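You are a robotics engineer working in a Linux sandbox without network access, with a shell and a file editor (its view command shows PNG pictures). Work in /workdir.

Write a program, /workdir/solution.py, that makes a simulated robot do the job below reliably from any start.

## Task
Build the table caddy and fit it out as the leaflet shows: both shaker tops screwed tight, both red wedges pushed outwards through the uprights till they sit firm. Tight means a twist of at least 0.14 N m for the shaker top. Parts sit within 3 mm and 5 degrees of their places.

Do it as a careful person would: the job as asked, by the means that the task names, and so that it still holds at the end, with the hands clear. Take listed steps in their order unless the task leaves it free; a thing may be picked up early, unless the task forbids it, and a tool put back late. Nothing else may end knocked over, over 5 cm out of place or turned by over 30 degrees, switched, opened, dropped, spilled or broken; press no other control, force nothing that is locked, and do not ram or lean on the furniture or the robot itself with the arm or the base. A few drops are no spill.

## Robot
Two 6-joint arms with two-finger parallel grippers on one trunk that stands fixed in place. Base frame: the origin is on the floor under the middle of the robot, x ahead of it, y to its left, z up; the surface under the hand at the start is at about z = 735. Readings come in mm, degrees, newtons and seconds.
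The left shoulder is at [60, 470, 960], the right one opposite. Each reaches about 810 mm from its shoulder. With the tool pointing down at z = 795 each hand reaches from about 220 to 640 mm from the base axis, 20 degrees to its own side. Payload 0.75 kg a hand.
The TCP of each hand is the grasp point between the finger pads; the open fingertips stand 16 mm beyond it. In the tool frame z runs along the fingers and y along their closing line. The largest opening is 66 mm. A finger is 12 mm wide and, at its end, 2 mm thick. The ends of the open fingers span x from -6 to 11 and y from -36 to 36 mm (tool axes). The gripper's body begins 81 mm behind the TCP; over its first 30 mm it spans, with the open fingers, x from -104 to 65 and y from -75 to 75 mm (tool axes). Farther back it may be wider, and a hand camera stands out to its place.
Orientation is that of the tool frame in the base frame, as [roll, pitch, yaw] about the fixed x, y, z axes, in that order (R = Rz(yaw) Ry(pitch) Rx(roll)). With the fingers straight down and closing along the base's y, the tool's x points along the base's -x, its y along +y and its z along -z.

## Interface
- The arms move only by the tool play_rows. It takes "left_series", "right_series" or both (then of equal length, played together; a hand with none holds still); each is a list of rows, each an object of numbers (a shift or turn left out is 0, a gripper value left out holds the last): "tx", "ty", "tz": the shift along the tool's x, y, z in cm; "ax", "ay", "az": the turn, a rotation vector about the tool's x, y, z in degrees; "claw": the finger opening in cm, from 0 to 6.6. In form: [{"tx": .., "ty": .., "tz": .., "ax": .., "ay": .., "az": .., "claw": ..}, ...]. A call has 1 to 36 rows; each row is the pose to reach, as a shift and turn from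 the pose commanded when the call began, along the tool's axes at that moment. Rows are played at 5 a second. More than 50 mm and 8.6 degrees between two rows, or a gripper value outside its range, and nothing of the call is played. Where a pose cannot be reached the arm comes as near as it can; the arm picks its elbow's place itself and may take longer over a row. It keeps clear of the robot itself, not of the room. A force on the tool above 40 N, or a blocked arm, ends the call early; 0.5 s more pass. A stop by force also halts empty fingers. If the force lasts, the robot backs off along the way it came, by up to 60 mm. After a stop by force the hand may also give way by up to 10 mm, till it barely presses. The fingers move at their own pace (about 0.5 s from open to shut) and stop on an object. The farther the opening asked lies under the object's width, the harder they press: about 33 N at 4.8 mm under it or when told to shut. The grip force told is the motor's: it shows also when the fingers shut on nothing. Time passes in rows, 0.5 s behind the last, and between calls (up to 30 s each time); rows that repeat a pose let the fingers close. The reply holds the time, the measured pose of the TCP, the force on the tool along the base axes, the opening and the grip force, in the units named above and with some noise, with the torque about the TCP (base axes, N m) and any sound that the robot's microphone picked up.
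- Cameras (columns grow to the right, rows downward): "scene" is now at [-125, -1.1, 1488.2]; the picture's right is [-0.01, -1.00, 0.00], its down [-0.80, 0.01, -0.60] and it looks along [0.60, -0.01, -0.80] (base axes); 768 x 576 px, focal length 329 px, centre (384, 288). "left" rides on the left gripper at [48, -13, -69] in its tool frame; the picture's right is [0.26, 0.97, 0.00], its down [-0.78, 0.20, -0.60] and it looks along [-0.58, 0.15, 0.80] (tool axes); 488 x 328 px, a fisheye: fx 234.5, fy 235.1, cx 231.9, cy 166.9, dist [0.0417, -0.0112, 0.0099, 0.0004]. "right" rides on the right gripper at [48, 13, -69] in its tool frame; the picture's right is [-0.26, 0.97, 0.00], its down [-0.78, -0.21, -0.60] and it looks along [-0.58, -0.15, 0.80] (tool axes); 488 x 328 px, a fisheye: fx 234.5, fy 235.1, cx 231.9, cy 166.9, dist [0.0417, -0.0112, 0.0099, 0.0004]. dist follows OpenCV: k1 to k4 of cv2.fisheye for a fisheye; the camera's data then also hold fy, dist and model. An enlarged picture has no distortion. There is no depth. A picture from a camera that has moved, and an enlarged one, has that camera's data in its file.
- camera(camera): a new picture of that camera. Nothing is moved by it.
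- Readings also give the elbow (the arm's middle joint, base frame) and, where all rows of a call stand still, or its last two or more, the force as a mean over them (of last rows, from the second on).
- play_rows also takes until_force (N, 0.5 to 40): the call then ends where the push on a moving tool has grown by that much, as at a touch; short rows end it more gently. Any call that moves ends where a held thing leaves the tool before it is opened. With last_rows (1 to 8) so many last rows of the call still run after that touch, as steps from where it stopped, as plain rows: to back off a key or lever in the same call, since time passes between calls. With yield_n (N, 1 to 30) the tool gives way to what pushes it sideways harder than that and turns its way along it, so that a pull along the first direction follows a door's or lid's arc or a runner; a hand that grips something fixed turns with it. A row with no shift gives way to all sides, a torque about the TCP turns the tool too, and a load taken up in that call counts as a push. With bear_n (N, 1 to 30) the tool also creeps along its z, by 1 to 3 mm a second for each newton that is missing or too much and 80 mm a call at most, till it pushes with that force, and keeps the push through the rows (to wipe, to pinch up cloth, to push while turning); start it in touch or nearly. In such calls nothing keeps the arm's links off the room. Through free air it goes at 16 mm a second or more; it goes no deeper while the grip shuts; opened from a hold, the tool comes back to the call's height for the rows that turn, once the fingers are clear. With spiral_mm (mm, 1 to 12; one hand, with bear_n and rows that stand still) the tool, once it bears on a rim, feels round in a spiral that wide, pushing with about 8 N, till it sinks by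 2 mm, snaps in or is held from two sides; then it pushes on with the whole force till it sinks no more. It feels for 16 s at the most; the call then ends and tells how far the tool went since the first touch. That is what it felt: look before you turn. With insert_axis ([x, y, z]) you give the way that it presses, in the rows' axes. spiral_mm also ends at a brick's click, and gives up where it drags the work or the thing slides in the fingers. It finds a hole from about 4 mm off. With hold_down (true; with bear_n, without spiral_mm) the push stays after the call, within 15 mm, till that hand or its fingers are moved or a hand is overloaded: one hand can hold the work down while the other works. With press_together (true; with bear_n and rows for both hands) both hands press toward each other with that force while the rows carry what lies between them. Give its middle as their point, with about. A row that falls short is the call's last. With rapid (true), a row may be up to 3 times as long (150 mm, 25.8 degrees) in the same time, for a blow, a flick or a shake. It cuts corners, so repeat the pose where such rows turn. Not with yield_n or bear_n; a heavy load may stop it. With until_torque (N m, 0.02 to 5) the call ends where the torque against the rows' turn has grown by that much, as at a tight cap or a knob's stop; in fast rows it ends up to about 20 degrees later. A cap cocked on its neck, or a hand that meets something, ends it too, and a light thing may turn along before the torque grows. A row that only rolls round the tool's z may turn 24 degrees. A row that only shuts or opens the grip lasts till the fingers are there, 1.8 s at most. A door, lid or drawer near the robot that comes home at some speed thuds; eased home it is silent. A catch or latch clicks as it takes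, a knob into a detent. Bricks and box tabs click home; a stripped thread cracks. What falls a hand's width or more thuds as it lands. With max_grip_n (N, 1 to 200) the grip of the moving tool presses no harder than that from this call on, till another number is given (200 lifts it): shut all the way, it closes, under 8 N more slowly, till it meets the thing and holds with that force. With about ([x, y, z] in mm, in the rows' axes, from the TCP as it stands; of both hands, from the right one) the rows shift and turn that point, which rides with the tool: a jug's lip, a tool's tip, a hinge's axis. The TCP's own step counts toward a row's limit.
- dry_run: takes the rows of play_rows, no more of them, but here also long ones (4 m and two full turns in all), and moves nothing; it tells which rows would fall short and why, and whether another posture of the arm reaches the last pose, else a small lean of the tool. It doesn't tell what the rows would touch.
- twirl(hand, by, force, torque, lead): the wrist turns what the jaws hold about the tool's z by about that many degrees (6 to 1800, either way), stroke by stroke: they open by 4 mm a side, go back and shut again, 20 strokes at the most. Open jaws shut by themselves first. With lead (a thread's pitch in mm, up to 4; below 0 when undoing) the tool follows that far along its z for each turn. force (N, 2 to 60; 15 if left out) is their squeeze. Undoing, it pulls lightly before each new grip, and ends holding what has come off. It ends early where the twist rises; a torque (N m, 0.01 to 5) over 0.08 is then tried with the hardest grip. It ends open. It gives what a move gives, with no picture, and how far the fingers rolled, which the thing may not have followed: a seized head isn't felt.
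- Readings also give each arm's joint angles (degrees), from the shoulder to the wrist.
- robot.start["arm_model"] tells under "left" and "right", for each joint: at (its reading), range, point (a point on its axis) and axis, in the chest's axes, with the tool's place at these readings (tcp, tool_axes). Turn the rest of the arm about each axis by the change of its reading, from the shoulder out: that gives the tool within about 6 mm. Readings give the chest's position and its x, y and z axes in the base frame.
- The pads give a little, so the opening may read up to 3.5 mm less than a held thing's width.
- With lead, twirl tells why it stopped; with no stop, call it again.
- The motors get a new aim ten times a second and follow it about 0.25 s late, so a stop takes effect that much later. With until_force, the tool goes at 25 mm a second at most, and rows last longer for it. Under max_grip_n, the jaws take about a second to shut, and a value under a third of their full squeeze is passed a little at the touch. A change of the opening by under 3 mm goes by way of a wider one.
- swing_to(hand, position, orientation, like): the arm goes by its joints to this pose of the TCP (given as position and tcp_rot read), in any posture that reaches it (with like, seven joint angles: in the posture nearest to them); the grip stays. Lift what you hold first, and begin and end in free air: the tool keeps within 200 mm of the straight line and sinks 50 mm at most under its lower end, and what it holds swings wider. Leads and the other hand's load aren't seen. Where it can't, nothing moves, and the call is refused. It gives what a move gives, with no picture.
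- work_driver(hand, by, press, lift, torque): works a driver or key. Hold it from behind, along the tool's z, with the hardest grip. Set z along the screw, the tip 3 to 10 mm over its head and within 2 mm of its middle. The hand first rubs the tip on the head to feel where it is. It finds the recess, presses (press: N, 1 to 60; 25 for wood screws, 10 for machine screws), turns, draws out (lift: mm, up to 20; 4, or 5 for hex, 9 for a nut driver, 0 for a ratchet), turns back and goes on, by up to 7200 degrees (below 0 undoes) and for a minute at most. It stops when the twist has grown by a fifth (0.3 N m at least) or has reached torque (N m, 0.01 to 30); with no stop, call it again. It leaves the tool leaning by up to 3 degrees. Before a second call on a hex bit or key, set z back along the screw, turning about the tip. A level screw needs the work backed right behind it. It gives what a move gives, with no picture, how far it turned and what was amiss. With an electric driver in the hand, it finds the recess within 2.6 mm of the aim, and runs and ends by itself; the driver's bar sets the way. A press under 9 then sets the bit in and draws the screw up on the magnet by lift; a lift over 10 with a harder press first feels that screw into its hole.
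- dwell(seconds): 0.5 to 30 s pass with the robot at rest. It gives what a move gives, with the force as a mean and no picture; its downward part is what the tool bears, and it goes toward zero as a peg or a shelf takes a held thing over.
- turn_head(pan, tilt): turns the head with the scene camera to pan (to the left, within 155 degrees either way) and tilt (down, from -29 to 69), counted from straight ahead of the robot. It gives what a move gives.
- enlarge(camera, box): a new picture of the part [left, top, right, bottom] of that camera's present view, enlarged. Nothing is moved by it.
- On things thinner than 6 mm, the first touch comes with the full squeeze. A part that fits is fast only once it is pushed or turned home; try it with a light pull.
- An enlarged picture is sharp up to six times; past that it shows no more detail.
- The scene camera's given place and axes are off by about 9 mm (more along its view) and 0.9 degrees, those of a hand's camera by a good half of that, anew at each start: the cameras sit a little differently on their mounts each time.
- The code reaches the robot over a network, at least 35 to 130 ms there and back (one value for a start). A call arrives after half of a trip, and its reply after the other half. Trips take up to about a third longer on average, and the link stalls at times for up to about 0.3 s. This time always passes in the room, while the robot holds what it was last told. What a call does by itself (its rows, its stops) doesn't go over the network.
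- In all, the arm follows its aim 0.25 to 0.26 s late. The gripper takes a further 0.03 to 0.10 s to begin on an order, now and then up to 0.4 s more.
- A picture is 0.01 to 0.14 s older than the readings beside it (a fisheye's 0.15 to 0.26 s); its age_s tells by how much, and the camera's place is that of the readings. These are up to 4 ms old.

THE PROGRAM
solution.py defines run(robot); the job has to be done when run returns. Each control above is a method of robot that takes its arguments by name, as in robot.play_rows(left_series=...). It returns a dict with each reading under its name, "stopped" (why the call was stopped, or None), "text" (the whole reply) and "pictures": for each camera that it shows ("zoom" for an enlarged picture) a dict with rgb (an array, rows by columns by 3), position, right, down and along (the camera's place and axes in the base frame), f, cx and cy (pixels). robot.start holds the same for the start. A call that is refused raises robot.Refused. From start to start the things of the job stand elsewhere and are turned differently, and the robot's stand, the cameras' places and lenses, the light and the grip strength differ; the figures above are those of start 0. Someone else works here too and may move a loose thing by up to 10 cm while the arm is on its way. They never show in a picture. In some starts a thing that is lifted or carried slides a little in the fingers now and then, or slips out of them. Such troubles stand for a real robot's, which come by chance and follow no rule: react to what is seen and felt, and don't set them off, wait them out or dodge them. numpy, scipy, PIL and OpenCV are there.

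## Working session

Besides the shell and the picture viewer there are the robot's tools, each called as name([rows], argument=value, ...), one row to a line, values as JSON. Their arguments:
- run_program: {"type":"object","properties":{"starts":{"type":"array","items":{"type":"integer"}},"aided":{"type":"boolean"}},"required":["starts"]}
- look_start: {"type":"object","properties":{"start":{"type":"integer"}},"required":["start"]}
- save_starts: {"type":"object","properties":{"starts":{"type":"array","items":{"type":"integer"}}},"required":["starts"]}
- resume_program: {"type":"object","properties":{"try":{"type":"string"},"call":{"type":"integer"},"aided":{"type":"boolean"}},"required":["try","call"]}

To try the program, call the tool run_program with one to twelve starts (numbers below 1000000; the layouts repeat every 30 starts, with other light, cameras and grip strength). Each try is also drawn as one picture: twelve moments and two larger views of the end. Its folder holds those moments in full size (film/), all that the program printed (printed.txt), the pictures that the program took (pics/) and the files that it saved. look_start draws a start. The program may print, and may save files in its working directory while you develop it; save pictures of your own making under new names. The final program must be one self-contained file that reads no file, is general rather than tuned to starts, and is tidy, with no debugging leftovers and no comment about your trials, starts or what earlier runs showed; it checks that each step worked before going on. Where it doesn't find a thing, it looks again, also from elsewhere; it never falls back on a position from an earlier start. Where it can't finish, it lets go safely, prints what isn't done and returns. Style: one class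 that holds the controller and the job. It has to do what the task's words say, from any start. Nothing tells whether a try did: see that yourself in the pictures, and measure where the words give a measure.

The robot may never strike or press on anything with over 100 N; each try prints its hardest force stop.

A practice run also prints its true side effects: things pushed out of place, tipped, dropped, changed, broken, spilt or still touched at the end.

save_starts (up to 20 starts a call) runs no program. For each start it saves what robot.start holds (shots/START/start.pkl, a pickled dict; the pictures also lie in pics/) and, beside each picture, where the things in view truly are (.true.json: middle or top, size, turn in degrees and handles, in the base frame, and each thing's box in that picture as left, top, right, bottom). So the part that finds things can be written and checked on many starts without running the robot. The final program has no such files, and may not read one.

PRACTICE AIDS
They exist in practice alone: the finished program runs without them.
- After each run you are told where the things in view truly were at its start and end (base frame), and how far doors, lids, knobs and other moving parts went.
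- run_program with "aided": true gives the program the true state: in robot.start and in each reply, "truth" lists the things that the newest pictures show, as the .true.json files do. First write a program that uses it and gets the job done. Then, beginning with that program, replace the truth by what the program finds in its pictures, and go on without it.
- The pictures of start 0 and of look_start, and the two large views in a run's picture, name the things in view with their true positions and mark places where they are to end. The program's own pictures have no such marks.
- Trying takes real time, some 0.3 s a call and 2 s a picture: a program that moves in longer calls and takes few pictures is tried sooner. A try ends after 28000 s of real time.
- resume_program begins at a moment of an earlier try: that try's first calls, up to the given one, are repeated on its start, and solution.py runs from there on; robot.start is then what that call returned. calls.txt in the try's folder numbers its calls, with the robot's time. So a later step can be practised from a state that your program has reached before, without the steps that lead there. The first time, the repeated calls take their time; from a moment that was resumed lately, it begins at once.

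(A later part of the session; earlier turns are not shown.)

View /workdir/pics/all0.png

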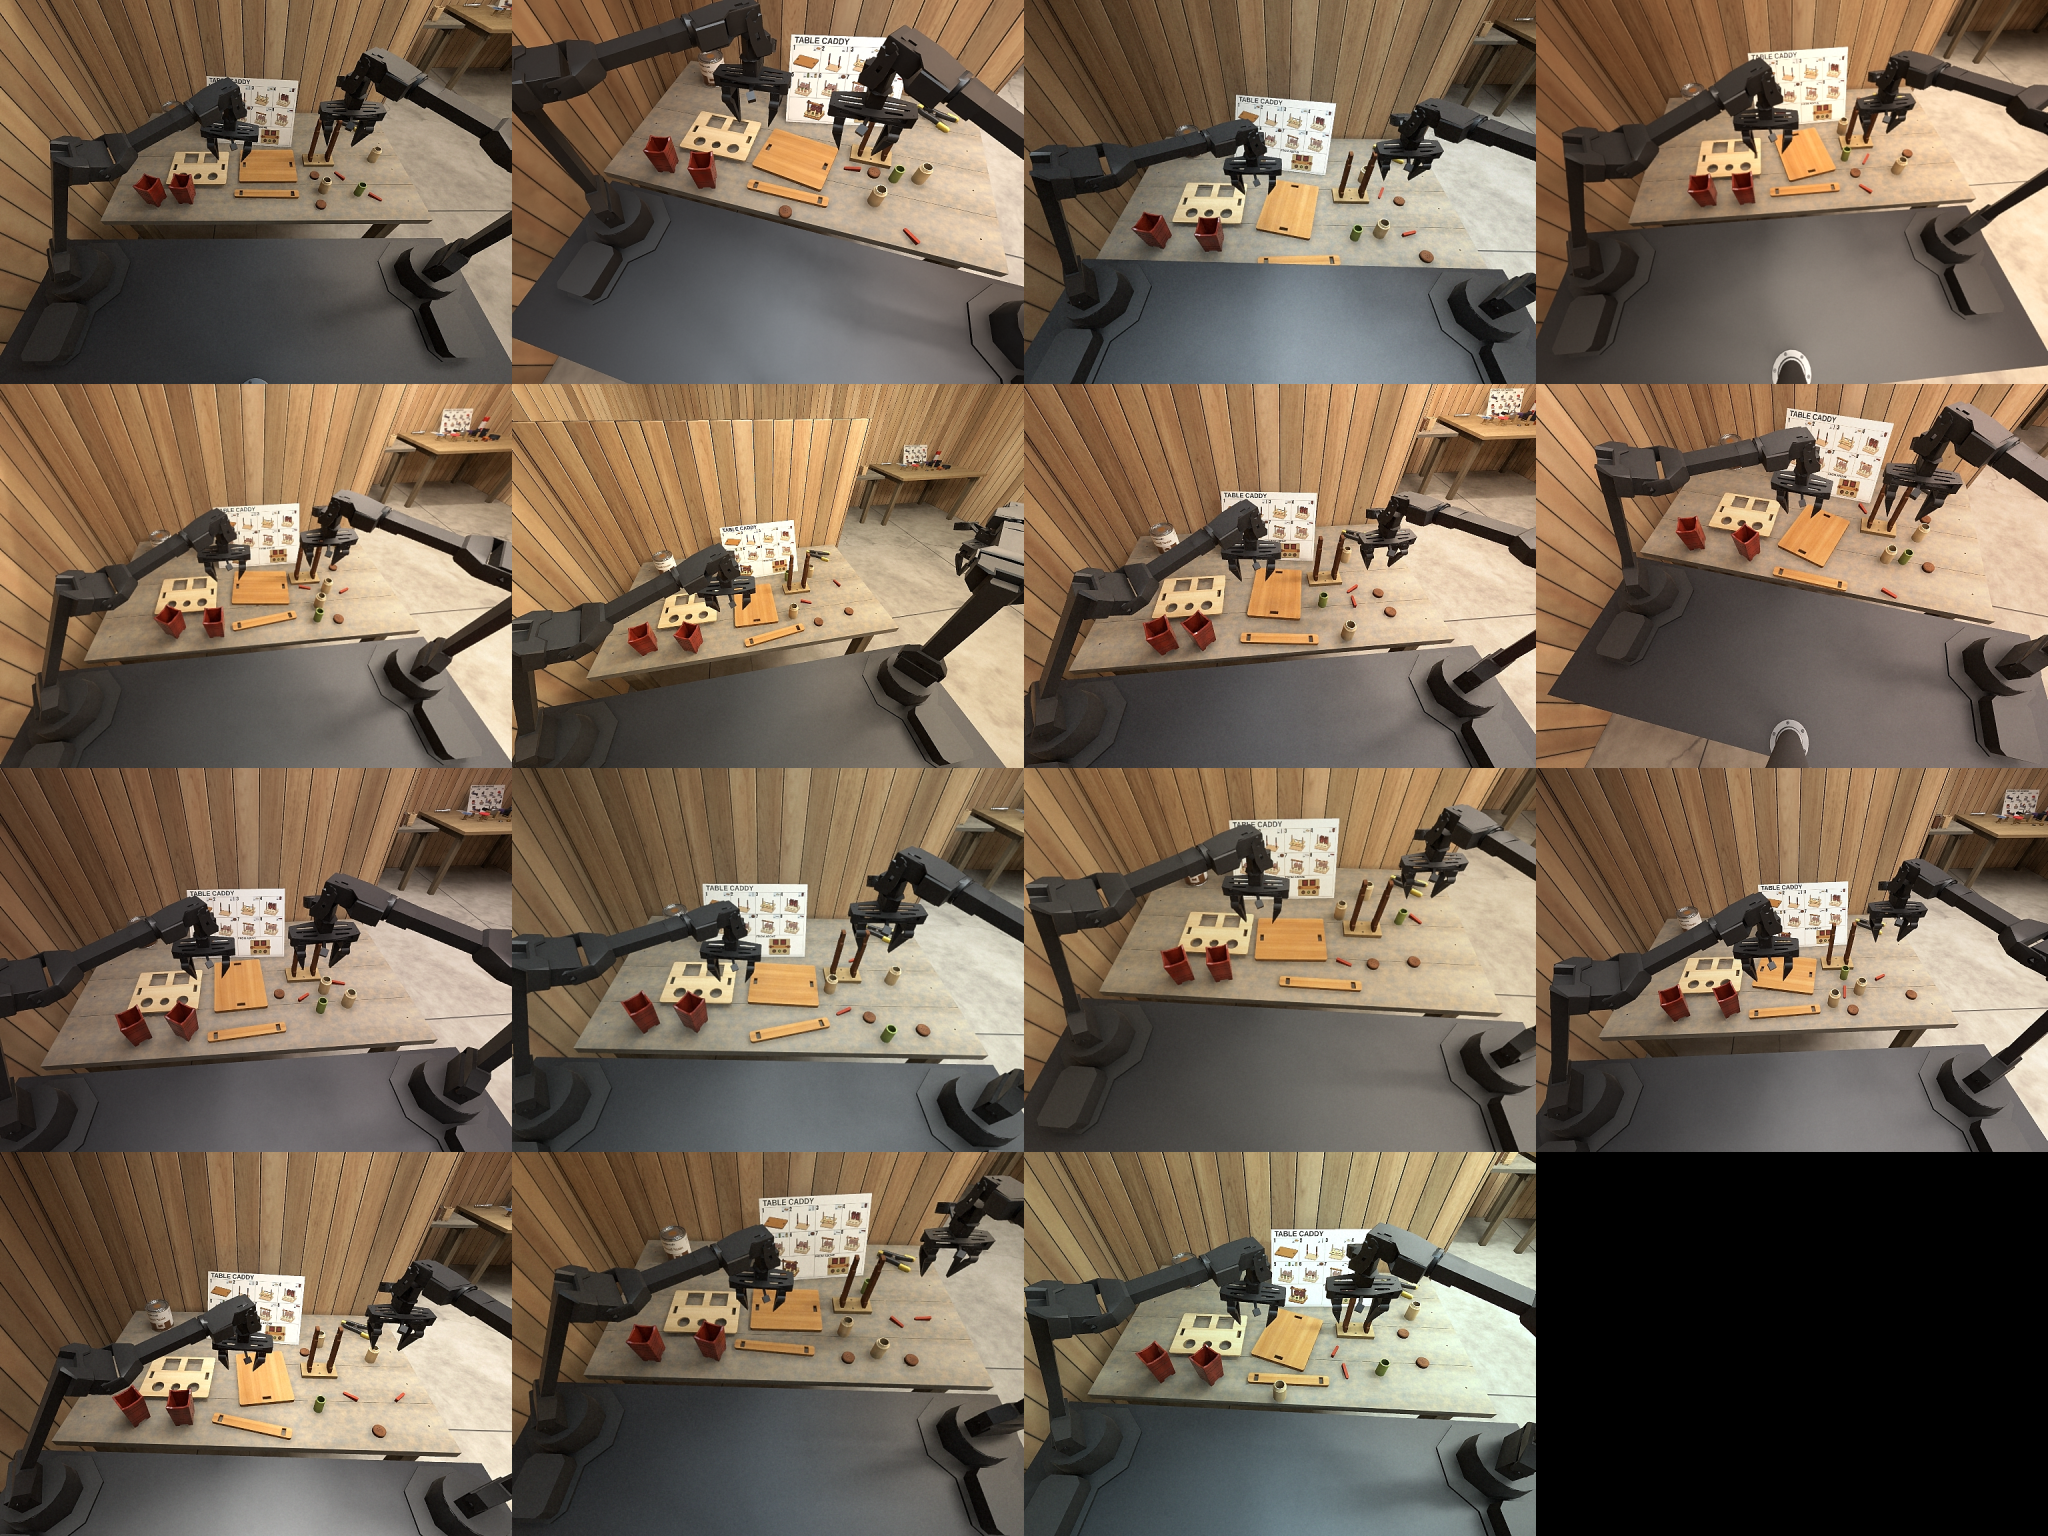

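```bash
cd /workdir && grep -E "caddy base" tab.txt | cut -c24-100 | cat -n; grep -E "pierced" tab.txt | cut -c24-80 | sort | uniq -c; grep -E "handle" tab.txt | cut -c24-80 | cat -n
cat > solution.py <<'E'
import numpy as np, cv2, pickle
from scipy.spatial.transform import Rotation as Rot
def run(robot):
    s=robot.start
    print(s.keys())
    for hand,y in (('left',620),('right',-700)):
        r=robot.swing_to(hand=hand,position=[330,y,1100],orientation=[180,0,180])
        print(r['text'])
    r=robot.turn_head(pan=0,tilt=45)
    r=robot.camera(camera='scene')
    print(r['text'])
    p=r['pictures']['scene']
    def proj(X):
        d=np.array(X)-p['position']; z=d@p['along']
        return p['cx']+p['f']*(d@p['right'])/z, p['cy']+p['f']*(d@p['down'])/z
    out=[p]
    T=r['truth']
    print(T)
    T=T['things'] if isinstance(T,dict) else T
    pl=[t for t in T if t['name']=='pierced plate'][0]['centre']
    def zoom(X,w):
        u,v=proj(X); h=w*0.75
        r=robot.enlarge(camera='scene',box=[int(u-w/2),int(v-h/2),int(u-w/2)+int(w),int(v-h/2)+int(h)])
        z=r['pictures']['zoom']; print(r['text'],z['rgb'].shape,{k:v for k,v in z.items() if k!='rgb'})
        out.append(z)
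    L=np.array([pl[0]+230,pl[1]-250,880])
    zoom(L,170)
    for dy in (90,-90):
        for dz in (70,-50):
            zoom(L+[0,dy,dz],80)
    for t in T:
        zoom(t['centre'],128 if max(t['size'])>150 else 64)
    pickle.dump(out,open('zooms.pkl','wb'))
E
```

```text
     1	[587.0, -60.0, 743.0] [256.0, 200.0, 16.0] -90.0 0 [735.0, 751.0] 
     2	[491.0, 106.0, 743.0] [256.0, 200.0, 16.0] -99.0 0 [735.0, 751.0] 
     3	[457.0, -4.0, 743.0] [256.0, 200.0, 16.0] -11.0 0 [735.0, 751.0] 
     4	[526.0, -109.0, 743.0] [256.0, 200.0, 16.0] 13.0 0 [735.0, 751.0] 
     5	[533.0, -81.0, 743.0] [256.0, 200.0, 16.0] 84.0 0 [735.0, 751.0] 
     6	[549.0, -63.0, 743.0] [256.0, 200.0, 16.0] 179.0 0 [735.0, 751.0] 
     7	[514.0, -40.0, 743.0] [256.0, 200.0, 16.0] 170.0 0 [735.0, 751.0] 
     8	[481.0, 50.0, 743.0] [256.0, 200.0, 16.0] -18.0 0 [735.0, 751.0] 
     9	[539.0, 19.0, 743.0] [256.0, 200.0, 16.0] 3.0 0 [735.0, 751.0] 
    10	[522.0, -65.0, 743.0] [256.0, 200.0, 16.0] 87.0 0 [735.0, 751.0] 
    11	[508.0, 21.0, 743.0] [256.0, 200.0, 16.0] -87.0 0 [735.0, 751.0] 
    12	[572.0, -17.0, 743.0] [256.0, 200.0, 16.0] -101.0 0 [735.0, 751.0] 
    13	[534.0, -25.0, 743.0] [256.0, 200.0, 16.0] 8.0 0 [735.0, 751.0] 
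    14	[545.0, -50.0, 743.0] [256.0, 200.0, 16.0] -90.0 0 [735.0, 751.0] 
    15	[523.0, 4.0, 743.0] [256.0, 200.0, 16.0] -18.0 0 [735.0, 751.0] 
    16	[525.0, -14.0, 743.0] [256.0, 200.0, 16.0] -88.0 0 [735.0, 751.0] 
    17	[519.0, -28.0, 743.0] [256.0, 200.0, 16.0] -92.0 0 [735.0, 751.0] 
    18	[542.0, -45.0, 743.0] [256.0, 200.0, 16.0] -84.0 0 [735.0, 751.0] 
    19	[490.0, 44.0, 743.0] [256.0, 200.0, 16.0] -87.0 0 [735.0, 751.0] 
    20	[477.0, 51.0, 743.0] [256.0, 200.0, 16.0] -89.0 0 [735.0, 751.0] 
    21	[543.0, -54.0, 743.0] [256.0, 200.0, 16.0] -91.0 0 [735.0, 751.0] 
    22	[565.0, -30.0, 743.0] [256.0, 200.0, 16.0] -86.0 0 [735.0, 751.0] 
    23	[504.0, 7.0, 743.0] [256.0, 200.0, 16.0] -88.0 0 [735.0, 751.0] 
    24	[521.0, -29.0, 743.0] [256.0, 200.0, 16.0] -90.0 0 [735.0, 751.0] 
    25	[493.0, -116.0, 743.0] [256.0, 200.0, 16.0] -92.0 0 [735.0, 751.0] 
    26	[526.0, 11.0, 743.0] [256.0, 200.0, 16.0] -99.0 0 [735.0, 751.0] 
    27	[520.0, -26.0, 743.0] [256.0, 200.0, 16.0] -179.0 0 [735.0, 751.0] 
    28	[523.0, 25.0, 743.0] [256.0, 200.0, 16.0] -66.0 0 [735.0, 751.0] 
    29	[522.0, -35.0, 743.0] [256.0, 200.0, 16.0] 166.0 0 [735.0, 751.0] 
    30	[529.0, -55.0, 743.0] [256.0, 200.0, 16.0] 179.0 0 [735.0, 751.0] 
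      1 [465.0, 300.0, 755.0] [256.0, 200.0, 8.0] -90.0 0 [751.0,
      2 [515.0, 200.0, 755.0] [256.0, 200.0, 8.0] -90.0 0 [751.0,
      4 [515.0, 250.0, 755.0] [256.0, 200.0, 8.0] -90.0 0 [751.0,
     12 [515.0, 300.0, 755.0] [256.0, 200.0, 8.0] -90.0 0 [751.0,
      4 [515.0, 350.0, 755.0] [256.0, 200.0, 8.0] -90.0 0 [751.0,
      1 [515.0, 400.0, 755.0] [256.0, 200.0, 8.0] -90.0 0 [751.0,
      5 [565.0, 250.0, 755.0] [256.0, 200.0, 8.0] -90.0 0 [751.0,
      1 [565.0, 300.0, 755.0] [256.0, 200.0, 8.0] -90.0 0 [751.0,
     1	[423.0, -51.0, 742.0] [270.0, 36.0, 14.0] -91.0 0 [735.0,
     2	[335.0, 100.0, 742.0] [270.0, 36.0, 14.0] -90.0 0 [735.0,
     3	[229.0, -36.0, 742.0] [270.0, 36.0, 14.0] 93.0 0 [735.0, 
     4	[337.0, -96.0, 742.0] [270.0, 36.0, 14.0] -89.0 0 [735.0,
     5	[349.0, -80.0, 742.0] [270.0, 36.0, 14.0] -83.0 0 [735.0,
     6	[355.0, -131.0, 742.0] [270.0, 36.0, 14.0] -82.0 0 [735.0
     7	[300.0, -34.0, 742.0] [270.0, 36.0, 14.0] -97.0 0 [735.0,
     8	[272.0, 33.0, 742.0] [270.0, 36.0, 14.0] 88.0 0 [735.0, 7
     9	[319.0, -5.0, 742.0] [270.0, 36.0, 14.0] 95.0 0 [735.0, 7
    10	[323.0, -82.0, 742.0] [270.0, 36.0, 14.0] -77.0 0 [735.0,
    11	[318.0, -85.0, 742.0] [270.0, 36.0, 14.0] -91.0 0 [735.0,
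    12	[373.0, -8.0, 742.0] [270.0, 36.0, 14.0] -87.0 0 [735.0, 
    13	[318.0, 12.0, 742.0] [270.0, 36.0, 14.0] -101.0 0 [735.0,
    14	[369.0, -9.0, 742.0] [270.0, 36.0, 14.0] -94.0 0 [735.0, 
    15	[335.0, 0.0, 742.0] [270.0, 36.0, 14.0] -90.0 0 [735.0, 7
    16	[342.0, 74.0, 742.0] [270.0, 36.0, 14.0] 95.0 0 [735.0, 7
    17	[358.0, 6.0, 742.0] [270.0, 36.0, 14.0] -82.0 0 [735.0, 7
    18	[366.0, -15.0, 742.0] [270.0, 36.0, 14.0] -89.0 0 [735.0,
    19	[324.0, 80.0, 742.0] [270.0, 36.0, 14.0] -85.0 0 [735.0, 
    20	[335.0, 50.0, 742.0] [270.0, 36.0, 14.0] -90.0 0 [735.0, 
    21	[343.0, -43.0, 742.0] [270.0, 36.0, 14.0] -88.0 0 [735.0,
    22	[395.0, -77.0, 742.0] [270.0, 36.0, 14.0] -93.0 0 [735.0,
    23	[337.0, -17.0, 742.0] [270.0, 36.0, 14.0] 100.0 0 [735.0,
    24	[305.0, 2.0, 742.0] [270.0, 36.0, 14.0] -86.0 0 [735.0, 7
    25	[330.0, -105.0, 742.0] [270.0, 36.0, 14.0] -85.0 0 [735.0
    26	[336.0, 7.0, 742.0] [270.0, 36.0, 14.0] -90.0 0 [735.0, 7
    27	[337.0, 22.0, 742.0] [270.0, 36.0, 14.0] 88.0 0 [735.0, 7
    28	[335.0, 50.0, 742.0] [270.0, 36.0, 14.0] -90.0 0 [735.0, 
    29	[313.0, 14.0, 742.0] [270.0, 36.0, 14.0] 97.0 0 [735.0, 7
    30	[512.0, 113.0, 742.0] [270.0, 36.0, 14.0] -173.0 0 [735.0
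```

run_program(starts=[1], aided=true)

```text
start 1: the program ran to its end; ended at 7 s after 23 calls; force stops 0; side effects: none; picture: runs/004_start1/film.png
truly, at the start (base frame, mm): caddy base middle [491.0, 106.0, 743.0], turned -99.0 degrees; pierced plate middle [515.0, 400.0, 755.0], turned -90.0 degrees; handle bar middle [335.0, 100.0, 742.0], turned -90.0 degrees; dark upright middle [570.0, -110.0, 852.0], turned -90.0 degrees; red wedge middle [290.0, -290.0, 743.0], turned 44.0 degrees; lacquered holder middle [311.0, 373.0, 794.0], turned -163.0 degrees; spice shaker middle [385.0, -177.0, 772.0], turned 52.0 degrees; dark upright middle [570.0, -190.0, 852.0], turned -90.0 degrees; red wedge middle [496.0, -94.0, 743.0], turned 96.0 degrees; lacquered holder middle [335.0, 535.0, 794.0], turned -79.0 degrees; spice shaker middle [513.0, -313.0, 772.0], turned 61.0 degrees; toothpick pot middle [491.0, -234.0, 766.0], turned -168.0 degrees; shaker top middle [266.0, 89.0, 743.0], turned -56.0 degrees; shaker top middle [499.0, -167.0, 743.0], turned -121.0 degrees
truly, at the end (base frame, mm): caddy base middle [491.0, 106.0, 743.0], turned -99.0 degrees; pierced plate middle [515.0, 400.0, 755.0], turned -90.0 degrees; handle bar middle [335.0, 100.0, 742.0], turned -90.0 degrees; dark upright middle [570.0, -110.0, 852.0], turned -90.0 degrees; red wedge middle [290.0, -290.0, 743.0], turned 44.0 degrees; lacquered holder middle [311.0, 373.0, 794.0], turned -163.0 degrees; spice shaker middle [385.0, -177.0, 772.0], turned 52.0 degrees; dark upright middle [570.0, -190.0, 852.0], turned -90.0 degrees; red wedge middle [496.0, -94.0, 743.0], turned 96.0 degrees; lacquered holder middle [335.0, 535.0, 794.0], turned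 -79.0 degrees; spice shaker middle [513.0, -313.0, 772.0], turned 61.0 degrees; toothpick pot middle [491.0, -234.0, 766.0], turned -168.0 degrees; shaker top middle [266.0, 89.0, 743.0], turned -56.0 degrees; shaker top middle [499.0, -167.0, 743.0], turned -121.0 degrees
12.00 times; it has an f, cx and cy of its own (576, 768, 3) {'position': array([-1.1680e+02,  1.0000e-01,  1.4998e+03]), 'right': array([ 0.0014, -1.    ,  0.    ]), 'down': array([-0.7088, -0.001 , -0.7054]), 'along': array([ 0.7054,  0.001 , -0.7088]), 'f': 4734.8, 'cx': -576.0, 'cy': -564.0, 'age_s': 0.082}
6.00 times; it has an f, cx and cy of its own (576, 768, 3) {'position': array([-1.1680e+02,  1.0000e-01,  1.4998e+03]), 'right': array([ 0.0014, -1.    ,  0.    ]), 'down': array([-0.7088, -0.001 , -0.7054]), 'along': array([ 0.7054,  0.001 , -0.7088]), 'f': 2367.4, 'cx': -90.0, 'cy': 366.0, 'age_s': 0.098}
12.00 times; it has an f, cx and cy of its own (576, 768, 3) {'position': array([-1.1680e+02,  1.0000e-01,  1.4998e+03]), 'right': array([ 0.0014, -1.    ,  0.    ]), 'down': array([-0.7088, -0.001 , -0.7054]), 'along': array([ 0.7054,  0.001 , -0.7088]), 'f': 4734.8, 'cx': -72.0, 'cy': -192.0, 'age_s': 0.091}
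12.00 times; it has an f, cx and cy of its own (576, 768, 3) {'position': array([-1.1680e+02,  1.0000e-01,  1.4998e+03]), 'right': array([ 0.0014, -1.    ,  0.    ]), 'down': array([-0.7088, -0.001 , -0.7054]), 'along': array([ 0.7054,  0.001 , -0.7088]), 'f': 4734.8, 'cx': 3480.0, 'cy': -732.0, 'age_s': 0.074}
12.00 times; it has an f, cx and cy of its own (576, 768, 3) {'position': array([-1.1680e+02,  1.0000e-01,  1.4998e+03]), 'right': array([ 0.0014, -1.    ,  0.    ]), 'down': array([-0.7088, -0.001 , -0.7054]), 'along': array([ 0.7054,  0.001 , -0.7088]), 'f': 4734.8, 'cx': -1164.0, 'cy': -36.0, 'age_s': 0.101}
12.00 times; it has an f, cx and cy of its own (576, 768, 3) {'position': array([-1.1680e+02,  1.0000e-01,  1.4998e+03]), 'right': array([ 0.0014, -1.    ,  0.    ]), 'down': array([-0.7088, -0.001 , -0.7054]), 'along': array([ 0.7054,  0.001 , -0.7088]), 'f': 4734.8, 'cx': -780.0, 'cy': -144.0, 'age_s': 0.084}
12.00 times; it has an f, cx and cy of its own (576, 768, 3) {'position': array([-1.1680e+02,  1.0000e-01,  1.4998e+03]), 'right': array([ 0.0014, -1.    ,  0.    ]), 'down': array([-0.7088, -0.001 , -0.7054]), 'along': array([ 0.7054,  0.001 , -0.7088]), 'f': 4734.8, 'cx': 912.0, 'cy': -1248.0, 'age_s': 0.077}
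12.00 times; it has an f, cx and cy of its own (576, 768, 3) {'position': array([-1.1680e+02,  1.0000e-01,  1.4998e+03]), 'right': array([ 0.0014, -1.    ,  0.    ]), 'down': array([-0.7088, -0.001 , -0.7054]), 'along': array([ 0.7054,  0.001 , -0.7088]), 'f': 4734.8, 'cx': -432.0, 'cy': -180.0, 'age_s': 0.093}
```

```bash
cd /workdir; ls runs/004_start1 runs/004_start1/*/; cat runs/004_start1/calls.txt | cut -c1-200; head -60 runs/004_start1/printed.txt | cut -c1-600
```

```text
runs/004_start1:
calls.txt
film
film.png
pics
printed.txt
solution.py
zooms.pkl

runs/004_start1/film/:
00_0s.png
01_0s.png
02_6s.png
03_6s.png
04_6s.png
05_6s.png
06_6s.png
07_6s.png
08_6s.png
09_6s.png
10_7s.png
11_7s.png

runs/004_start1/pics/:
000_left.json
000_left.png
000_right.json
000_right.png
000_scene.json
000_scene.png
005_scene.json
005_scene.png
006_zoom.json
006_zoom.png
007_zoom.json
007_zoom.png
008_zoom.json
008_zoom.png
009_zoom.json
009_zoom.png
010_zoom.json
010_zoom.png
011_zoom.json
011_zoom.png
012_zoom.json
012_zoom.png
013_zoom.json
013_zoom.png
014_zoom.json
014_zoom.png
015_zoom.json
015_zoom.png
016_zoom.json
016_zoom.png
017_zoom.json
017_zoom.png
018_zoom.json
018_zoom.png
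019_zoom.json
019_zoom.png
020_zoom.json
020_zoom.png
021_zoom.json
021_zoom.png
022_zoom.json
022_zoom.png
023_zoom.json
023_zoom.png
024_zoom.json
024_zoom.png
1 2.3 s swing_to
2 5.0 s swing_to
3 6.2 s turn_head
4 6.3 s camera
5 6.3 s enlarge
6 6.4 s enlarge
7 6.4 s enlarge
8 6.5 s enlarge
9 6.5 s enlarge
10 6.6 s enlarge
11 6.6 s enlarge
12 6.7 s enlarge
13 6.7 s enlarge
14 6.8 s enlarge
15 6.8 s enlarge
16 6.9 s enlarge
17 6.9 s enlarge
18 7.0 s enlarge
19 7.0 s enlarge
20 7.1 s enlarge
21 7.2 s enlarge
22 7.2 s enlarge
23 7.3 s enlarge
dict_keys(['stopped', 'text', 't', 'left_position', 'left_tcp_rot', 'left_ft_force', 'left_ft_torque', 'left_gripper_width', 'left_grasp_force', 'left_joint angles', 'left_elbow', 'right_position', 'right_tcp_rot', 'right_ft_force', 'right_ft_torque', 'right_gripper_width', 'right_grasp_force', 'right_joint angles', 'right_elbow', 'chest position', 'chest axes', 'head pan, tilt', 'truth', 'pictures', 'arm_model'])
t: 2.3
left_position: [333.6, 620.3, 1093.0]
left_tcp_rot: [-179.6, -1.0, 179.9]
left_ft_force: [4.4, 1.5, 1.5]
left_ft_torque: [0.05, -0.14, 0.01]
left_gripper_width: 65.9
left_grasp_force: 0.1
left_joint angles: [-28.7, -8.0, 0.0, 92.8, -0.1, 96.3, -28.9]
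left_elbow: [75.0, 478.0, 1264.9]
right_position: [285.1, -45.3, 1065.9]
right_tcp_rot: [-179.2, -0.4, -179.7]
right_ft_force: [0.6, 2.0, 2.2]
right_ft_torque: [-0.12, 0.09, 0.0]
right_gripper_width: 65.9
right_grasp_force: 0.1
right_joint angles: [62.1, 27.4, 0.0, 49.7, 0.0, 103.7, 61.8]
right_elbow: [150.1, -301.0, 1199.1]
chest position: [0.1, 0.2, 959.9]
chest axes: [[1.0, 0.0, 0.0], [0.0, 1.0, 0.0], [0.0, 0.0, 1.0]]
head pan, tilt: [15.8, 57.5]
t: 5.0
left_position: [333.2, 620.1, 1092.9]
left_tcp_rot: [-179.6, -1.1, 179.8]
left_ft_force: [3.5, 1.1, 1.4]
left_ft_torque: [0.05, -0.17, 0.0]
left_gripper_width: 65.9
left_grasp_force: 0.0
left_joint angles: [-28.7, -8.0, 0.0, 92.8, -0.1, 96.4, -28.9]
left_elbow: [75.0, 478.0, 1264.9]
right_position: [332.8, -700.7, 1091.8]
right_tcp_rot: [179.0, -1.2, 179.9]
right_ft_force: [4.8, -4.0, 3.0]
right_ft_torque: [0.16, 0.11, -0.02]
right_gripper_width: 65.9
right_grasp_force: 0.1
right_joint angles: [-40.2, 0.9, 0.0, 82.8, 0.0, 97.8, -40.1]
right_elbow: [109.0, -511.9, 1258.8]
chest position: [0.1, 0.2, 959.9]
chest axes: [[1.0, -0.0001, 0.0], [0.0001, 1.0, 0.0], [0.0, 0.0, 1.0]]
head pan, tilt: [15.8, 57.5]
taken
[{'name': 'caddy base', 'centre': [491.0, 106.0, 743.0], 'size': [256.0, 200.0, 16.0], 'yaw': -99.0, 'tilt': 0, 'foot_top_z': [735.0, 751.0]}, {'name': 'pierced plate', 'centre': [515.0, 400.0, 755.0], 'size': [256.0, 200.0, 8.0], 'yaw': -90.0, 'tilt': 0, 'foot_top_z': [751.0, 759.0]}, {'name': 'handle bar', 'centre': [335.0, 100.0, 742.0], 'size': [270.0, 36.0, 14.0], 'yaw': -90.0, 'tilt': 0, 'foot_top_z': [735.0, 749.0]}, {'name': 'dark upright', 'centre': [570.0, -110.0, 852.0], 'size': [12.0, 44.0, 228.0], 'yaw': -90.0, 'tilt': 0, 'foot_top_z': [738.0, 966.0]}, {'name': 'red wedge', 'centr
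4.52 times; it has an f, cx and cy of its own (576, 768, 3) {'position': array([-1.1680e+02,  1.0000e-01,  1.4998e+03]), 'right': array([ 0.0015, -1.    ,  0.    ]), 'down': array([-0.7089, -0.001 , -0.7054]), 'along': array([ 0.7054,  0.001 , -0.7089]), 'f': 1782.5, 'cx': 637.0, 'cy': 588.4, 'age_s': 0.081}
9.60 times; it has an f, cx and cy of its own (576, 768, 3) {'position': array([-1.1680e+02,  1.0000e-01,  1.4998e+03]), 'right': array([ 0.0014, -1.    ,  0.    ]), 'down': array([-0.7088, -0.001 , -0.7054]), 'along': array([ 0.7054,  0.001 , -0.7088]), 'f': 3787.8, 'cx': 1296.0, 'cy': 1142.4, 'age_s': 0.097}
9.60 times; it has an f, cx and cy of its own (576, 768, 3) {'position': array([-1.1680e+02,  1.0000e-01,  1.4998e+03]), 'right': array([ 0.0014, -1.    ,  0.    ]), 'down': array([-0.7088, -0.001 , -0.7054]), 'along': array([ 0.7054,  0.001 , -0.7088]), 'f': 3787.8, 'cx': 1219.2, 'cy': 777.6, 'age_s': 0.08}
9.60 times; it has an f, cx and cy of its own (576, 768, 3) {'position': array([-1.1680e+02,  1.0000e-01,  1.4998e+03]), 'right': array([ 0.0014, -1.    ,  0.    ]), 'down': array([-0.7088, -0.001 , -0.7054]), 'along': array([ 0.7054,  0.001 , -0.7088]), 'f': 3787.8, 'cx': 614.4, 'cy': 1142.4, 'age_s': 0.097}
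9.60 times; it has an f, cx and cy of its own (576, 768, 3) {'position': array([-1.1680e+02,  1.0000e-01,  1.4998e+03]), 'right': array([ 0.0014, -1.    ,  0.    ]), 'down': array([-0.7088, -0.001 , -0.7054]), 'along': array([ 0.7054,  0.001 , -0.7088]), 'f': 3787.8, 'cx': 595.2, 'cy': 777.6, 'age_s': 0.09}
6.00 times; it has an f, cx and cy of its own (576, 768, 3) {'position': array([-1.1680e+02,  1.0000e-01,  1.4998e+03]), 'right': array([ 0.0014, -1.    ,  0.    ]), 'down': array([-0.7088, -0.001 , -0.7054]), 'along': array([ 0.7054,  0.001 , -0.7088]), 'f': 2367.4, 'cx': 642.0, 'cy': 36.0, 'age_s': 0.073}
6.00 times; it has an f, cx and cy of its own (576, 768, 3) {'position': array([-1.1680e+02,  1.0000e-01,  1.4998e+03]), 'right': array([ 0.0014, -1.    ,  0.    ]), 'down': array([-0.7088, -0.001 , -0.7054]), 'along': array([ 0.7054,  0.001 , -0.7088]), 'f': 2367.4, 'cx': 1356.0, 'cy': 102.0, 'age_s': 0.1}
6.00 times; it has an f, cx and cy of its own (576, 768, 3) {'position': array([-1.1680e+02,  1.0000e-01,  1.4998e+03]), 'right': array([ 0.0014, -1.    ,  0.    ]), 'down': array([-0.7088, -0.001 , -0.7054]), 'along': array([ 0.7054,  0.001 , -0.7088]), 'f': 2367.4, 'cx': 660.0, 'cy': -300.0, 'age_s': 0.083}
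6.00 times; it has an f, cx and cy of its own (576, 768, 3) {'position': array([-1.1680e+02,  1.0000e-01,  1.4998e+03]), 'right': array([ 0.0014, -1.    ,  0.    ]), 'down': array([-0.7088, -0.001 , -0.7054]), 'along': array([ 0.7054,  0.001 , -0.7088]), 'f': 2367.4, 'cx': 108.0, 'cy': 366.0, 'age_s': 0.099}
12.00 times; it has an f, cx and cy of its own (576, 768, 3) {'position': array([-1.1680e+02,  1.0000e-01,  1.4998e+03]), 'right': array([ 0.0014, -1.    ,  0.    ]), 'down': array([-0.7088, -0.001 , -0.7054]), 'along': array([ 0.7054,  0.001 , -0.7088]), 'f': 4734.8, 'cx': -1284.0, 'cy': -1116.0, 'age_s': 0.082}
12.00 times; it has an f, cx and cy of its own (576, 768, 3) {'position': array([-1.1680e+02,  1.0000e-01,  1.4998e+03]), 'right': array([ 0.0014, -1.    ,  0.    ]), 'down': array([-0.7088, -0.001 , -0.7054]), 'along': array([ 0.7054,  0.001 , -0.7088]), 'f': 4734.8, 'cx': 2592.0, 'cy': -852.0, 'age_s': 0.099}
12.00 times; it has an f, cx and cy of its own (576, 768, 3) {'position': array([-1.1680e+02,  1.0000e-01,  1.4998e+03]), 'right': array([ 0.0014, -1.    ,  0.    ]), 'down': array([-0.7088, -0.001 , -0.7054]), 'along': array([ 0.7054,  0.001 , -0.7088]), 'f': 4734.8, 'cx': -576.0, 'cy': -564.0, 'age_s': 0.082}
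6.00 times; it has an f, cx and cy of its own (576, 768, 3) {'position': array([-1.1680e+02,  1.0000e-01,  1.4998e+03]), 'right': array([ 0.0014, -1.    ,  0.    ]), 'down': array([-0.7088, -0.001 , -0.7054]), 'along': array([ 0.7054,  0.001 , -0.7088]), 'f': 2367.4, 'cx': -90.0, 'cy': 366.0, 'age_s': 0.098}
12.00 times; it has an f, cx and cy of its own (576, 768, 3) {'position': array([-1.1680e+02,  1.0000e-01,  1.4998e+03]), 'right': array([ 0.0014, -1.    ,  0.    ]), 'down': array([-0.7088, -0.001 , -0.7054]), 'along': array([ 0.7054,  0.001 , -0.7088]), 'f': 4734.8, 'cx': -72.0, 'cy': -192.0, 'age_s': 0.091}
12.00 times; it has an f, cx and cy of its own (576, 768, 3) {'position': array([-1.1680e+02,  1.0000e-01,  1.4998e+03]), 'right': array([ 0.0014, -1.    ,  0.    ]), 'down': array([-0.7088, -0.001 , -0.7054]), 'along': array([ 0.7054,  0.001 , -0.7088]), 'f': 4734.8, 'cx': 3480.0, 'cy': -732.0, 'age_s': 0.074}
12.00 times; it has an f, cx and cy of its own (576, 768, 3) {'position': array([-1.1680e+02,  1.0000e-01,  1.4998e+03]), 'right': array([ 0.0014, -1.    ,  0.    ]), 'down': array([-0.7088, -0.001 , -0.7054]), 'along': array([ 0.7054,  0.001 , -0.7088]), 'f': 4734.8, 'cx': -1164.0, 'cy': -36.0, 'age_s': 0.101}
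12.00 times; it has an f, cx and cy of its own (576, 768, 3) {'position': array([-1.1680e+02,  1.0000e-01,  1.4998e+03]), 'right': array([ 0.0014, -1.    ,  0.    ]), 'down': array([-0.7088, -0.001 , -0.7054]), 'along': array([ 0.7054,  0.001 , -0.7088]), 'f': 4734.8, 'cx': -780.0, 'cy': -144.0, 'age_s': 0.084}
```

View /workdir/runs/004_start1/film.png

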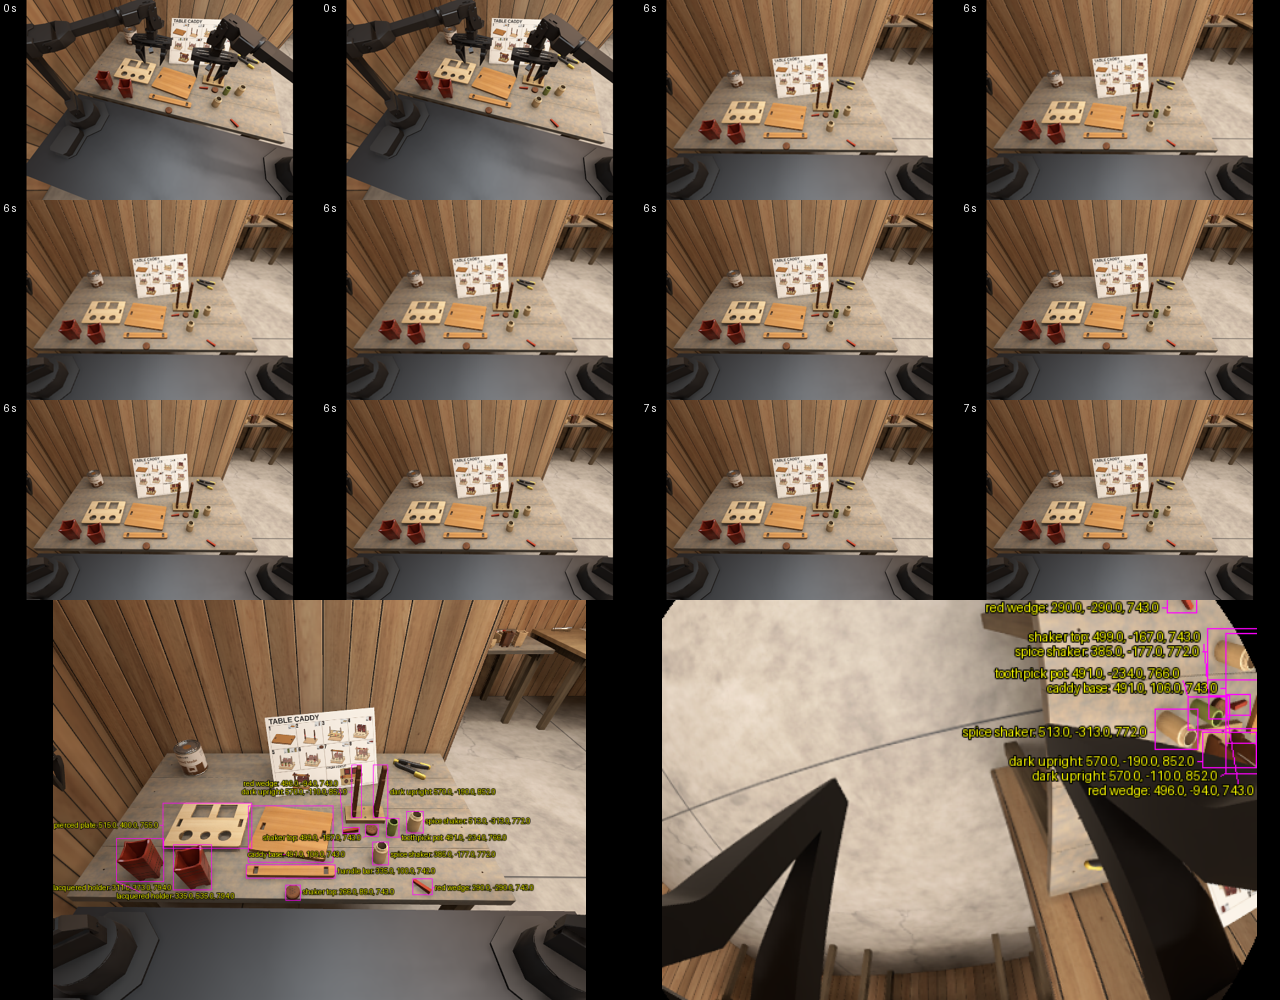

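View /workdir/runs/004_start1/pics/006_zoom.png

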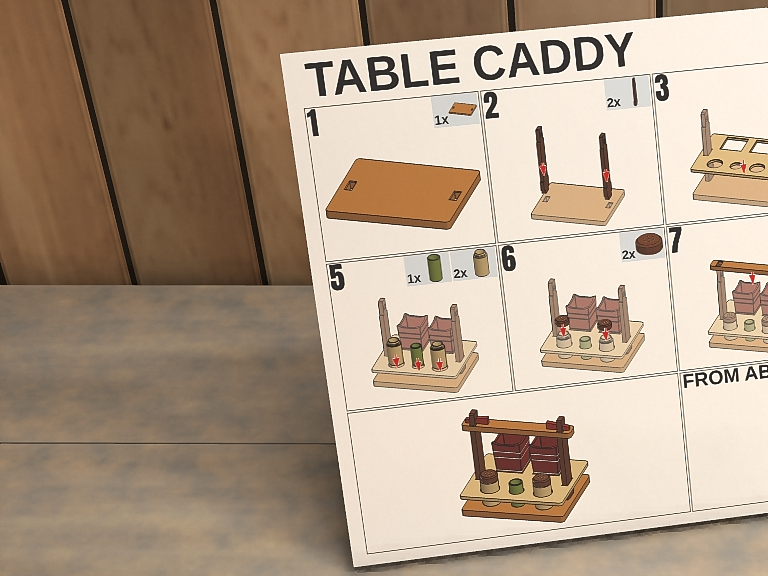

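```bash
cd /workdir && cat > mont.py <<'E'
import sys,cv2,numpy as np
out=sys.argv[1]; cols=int(sys.argv[2]); sc=float(sys.argv[3]); fs=sys.argv[4:]
ims=[cv2.imread(f) for f in fs]
H=max(i.shape[0] for i in ims); W=max(i.shape[1] for i in ims)
o=[]
for f,i in zip(fs,ims):
    k=min(H/i.shape[0],W/i.shape[1])
    i=cv2.resize(i,None,fx=k*sc,fy=k*sc,interpolation=cv2.INTER_AREA if k*sc<1 else cv2.INTER_CUBIC)
    c=np.zeros((int(H*sc)+1,int(W*sc)+1,3),np.uint8); c[:i.shape[0],:i.shape[1]]=i
    cv2.putText(c,f.split('/')[-1][:-4],(3,14),0,0.5,(0,255,255),1)
    o.append(c)
while len(o)%cols: o.append(o[0]*0)
cv2.imwrite(out,np.vstack([np.hstack(o[r:r+cols]) for r in range(0,len(o),cols)]))
E
P=runs/004_start1/pics; python3 mont.py pics/m.png 2 1 $P/011_zoom.png $P/012_zoom.png $P/013_zoom.png $P/014_zoom.png;  python3 mont.py pics/m2.png 3 0.6 $P/015_zoom.png $P/016_zoom.png $P/017_zoom.png $P/019_zoom.png $P/020_zoom.png $P/022_zoom.png
```

```text
(no output)
```

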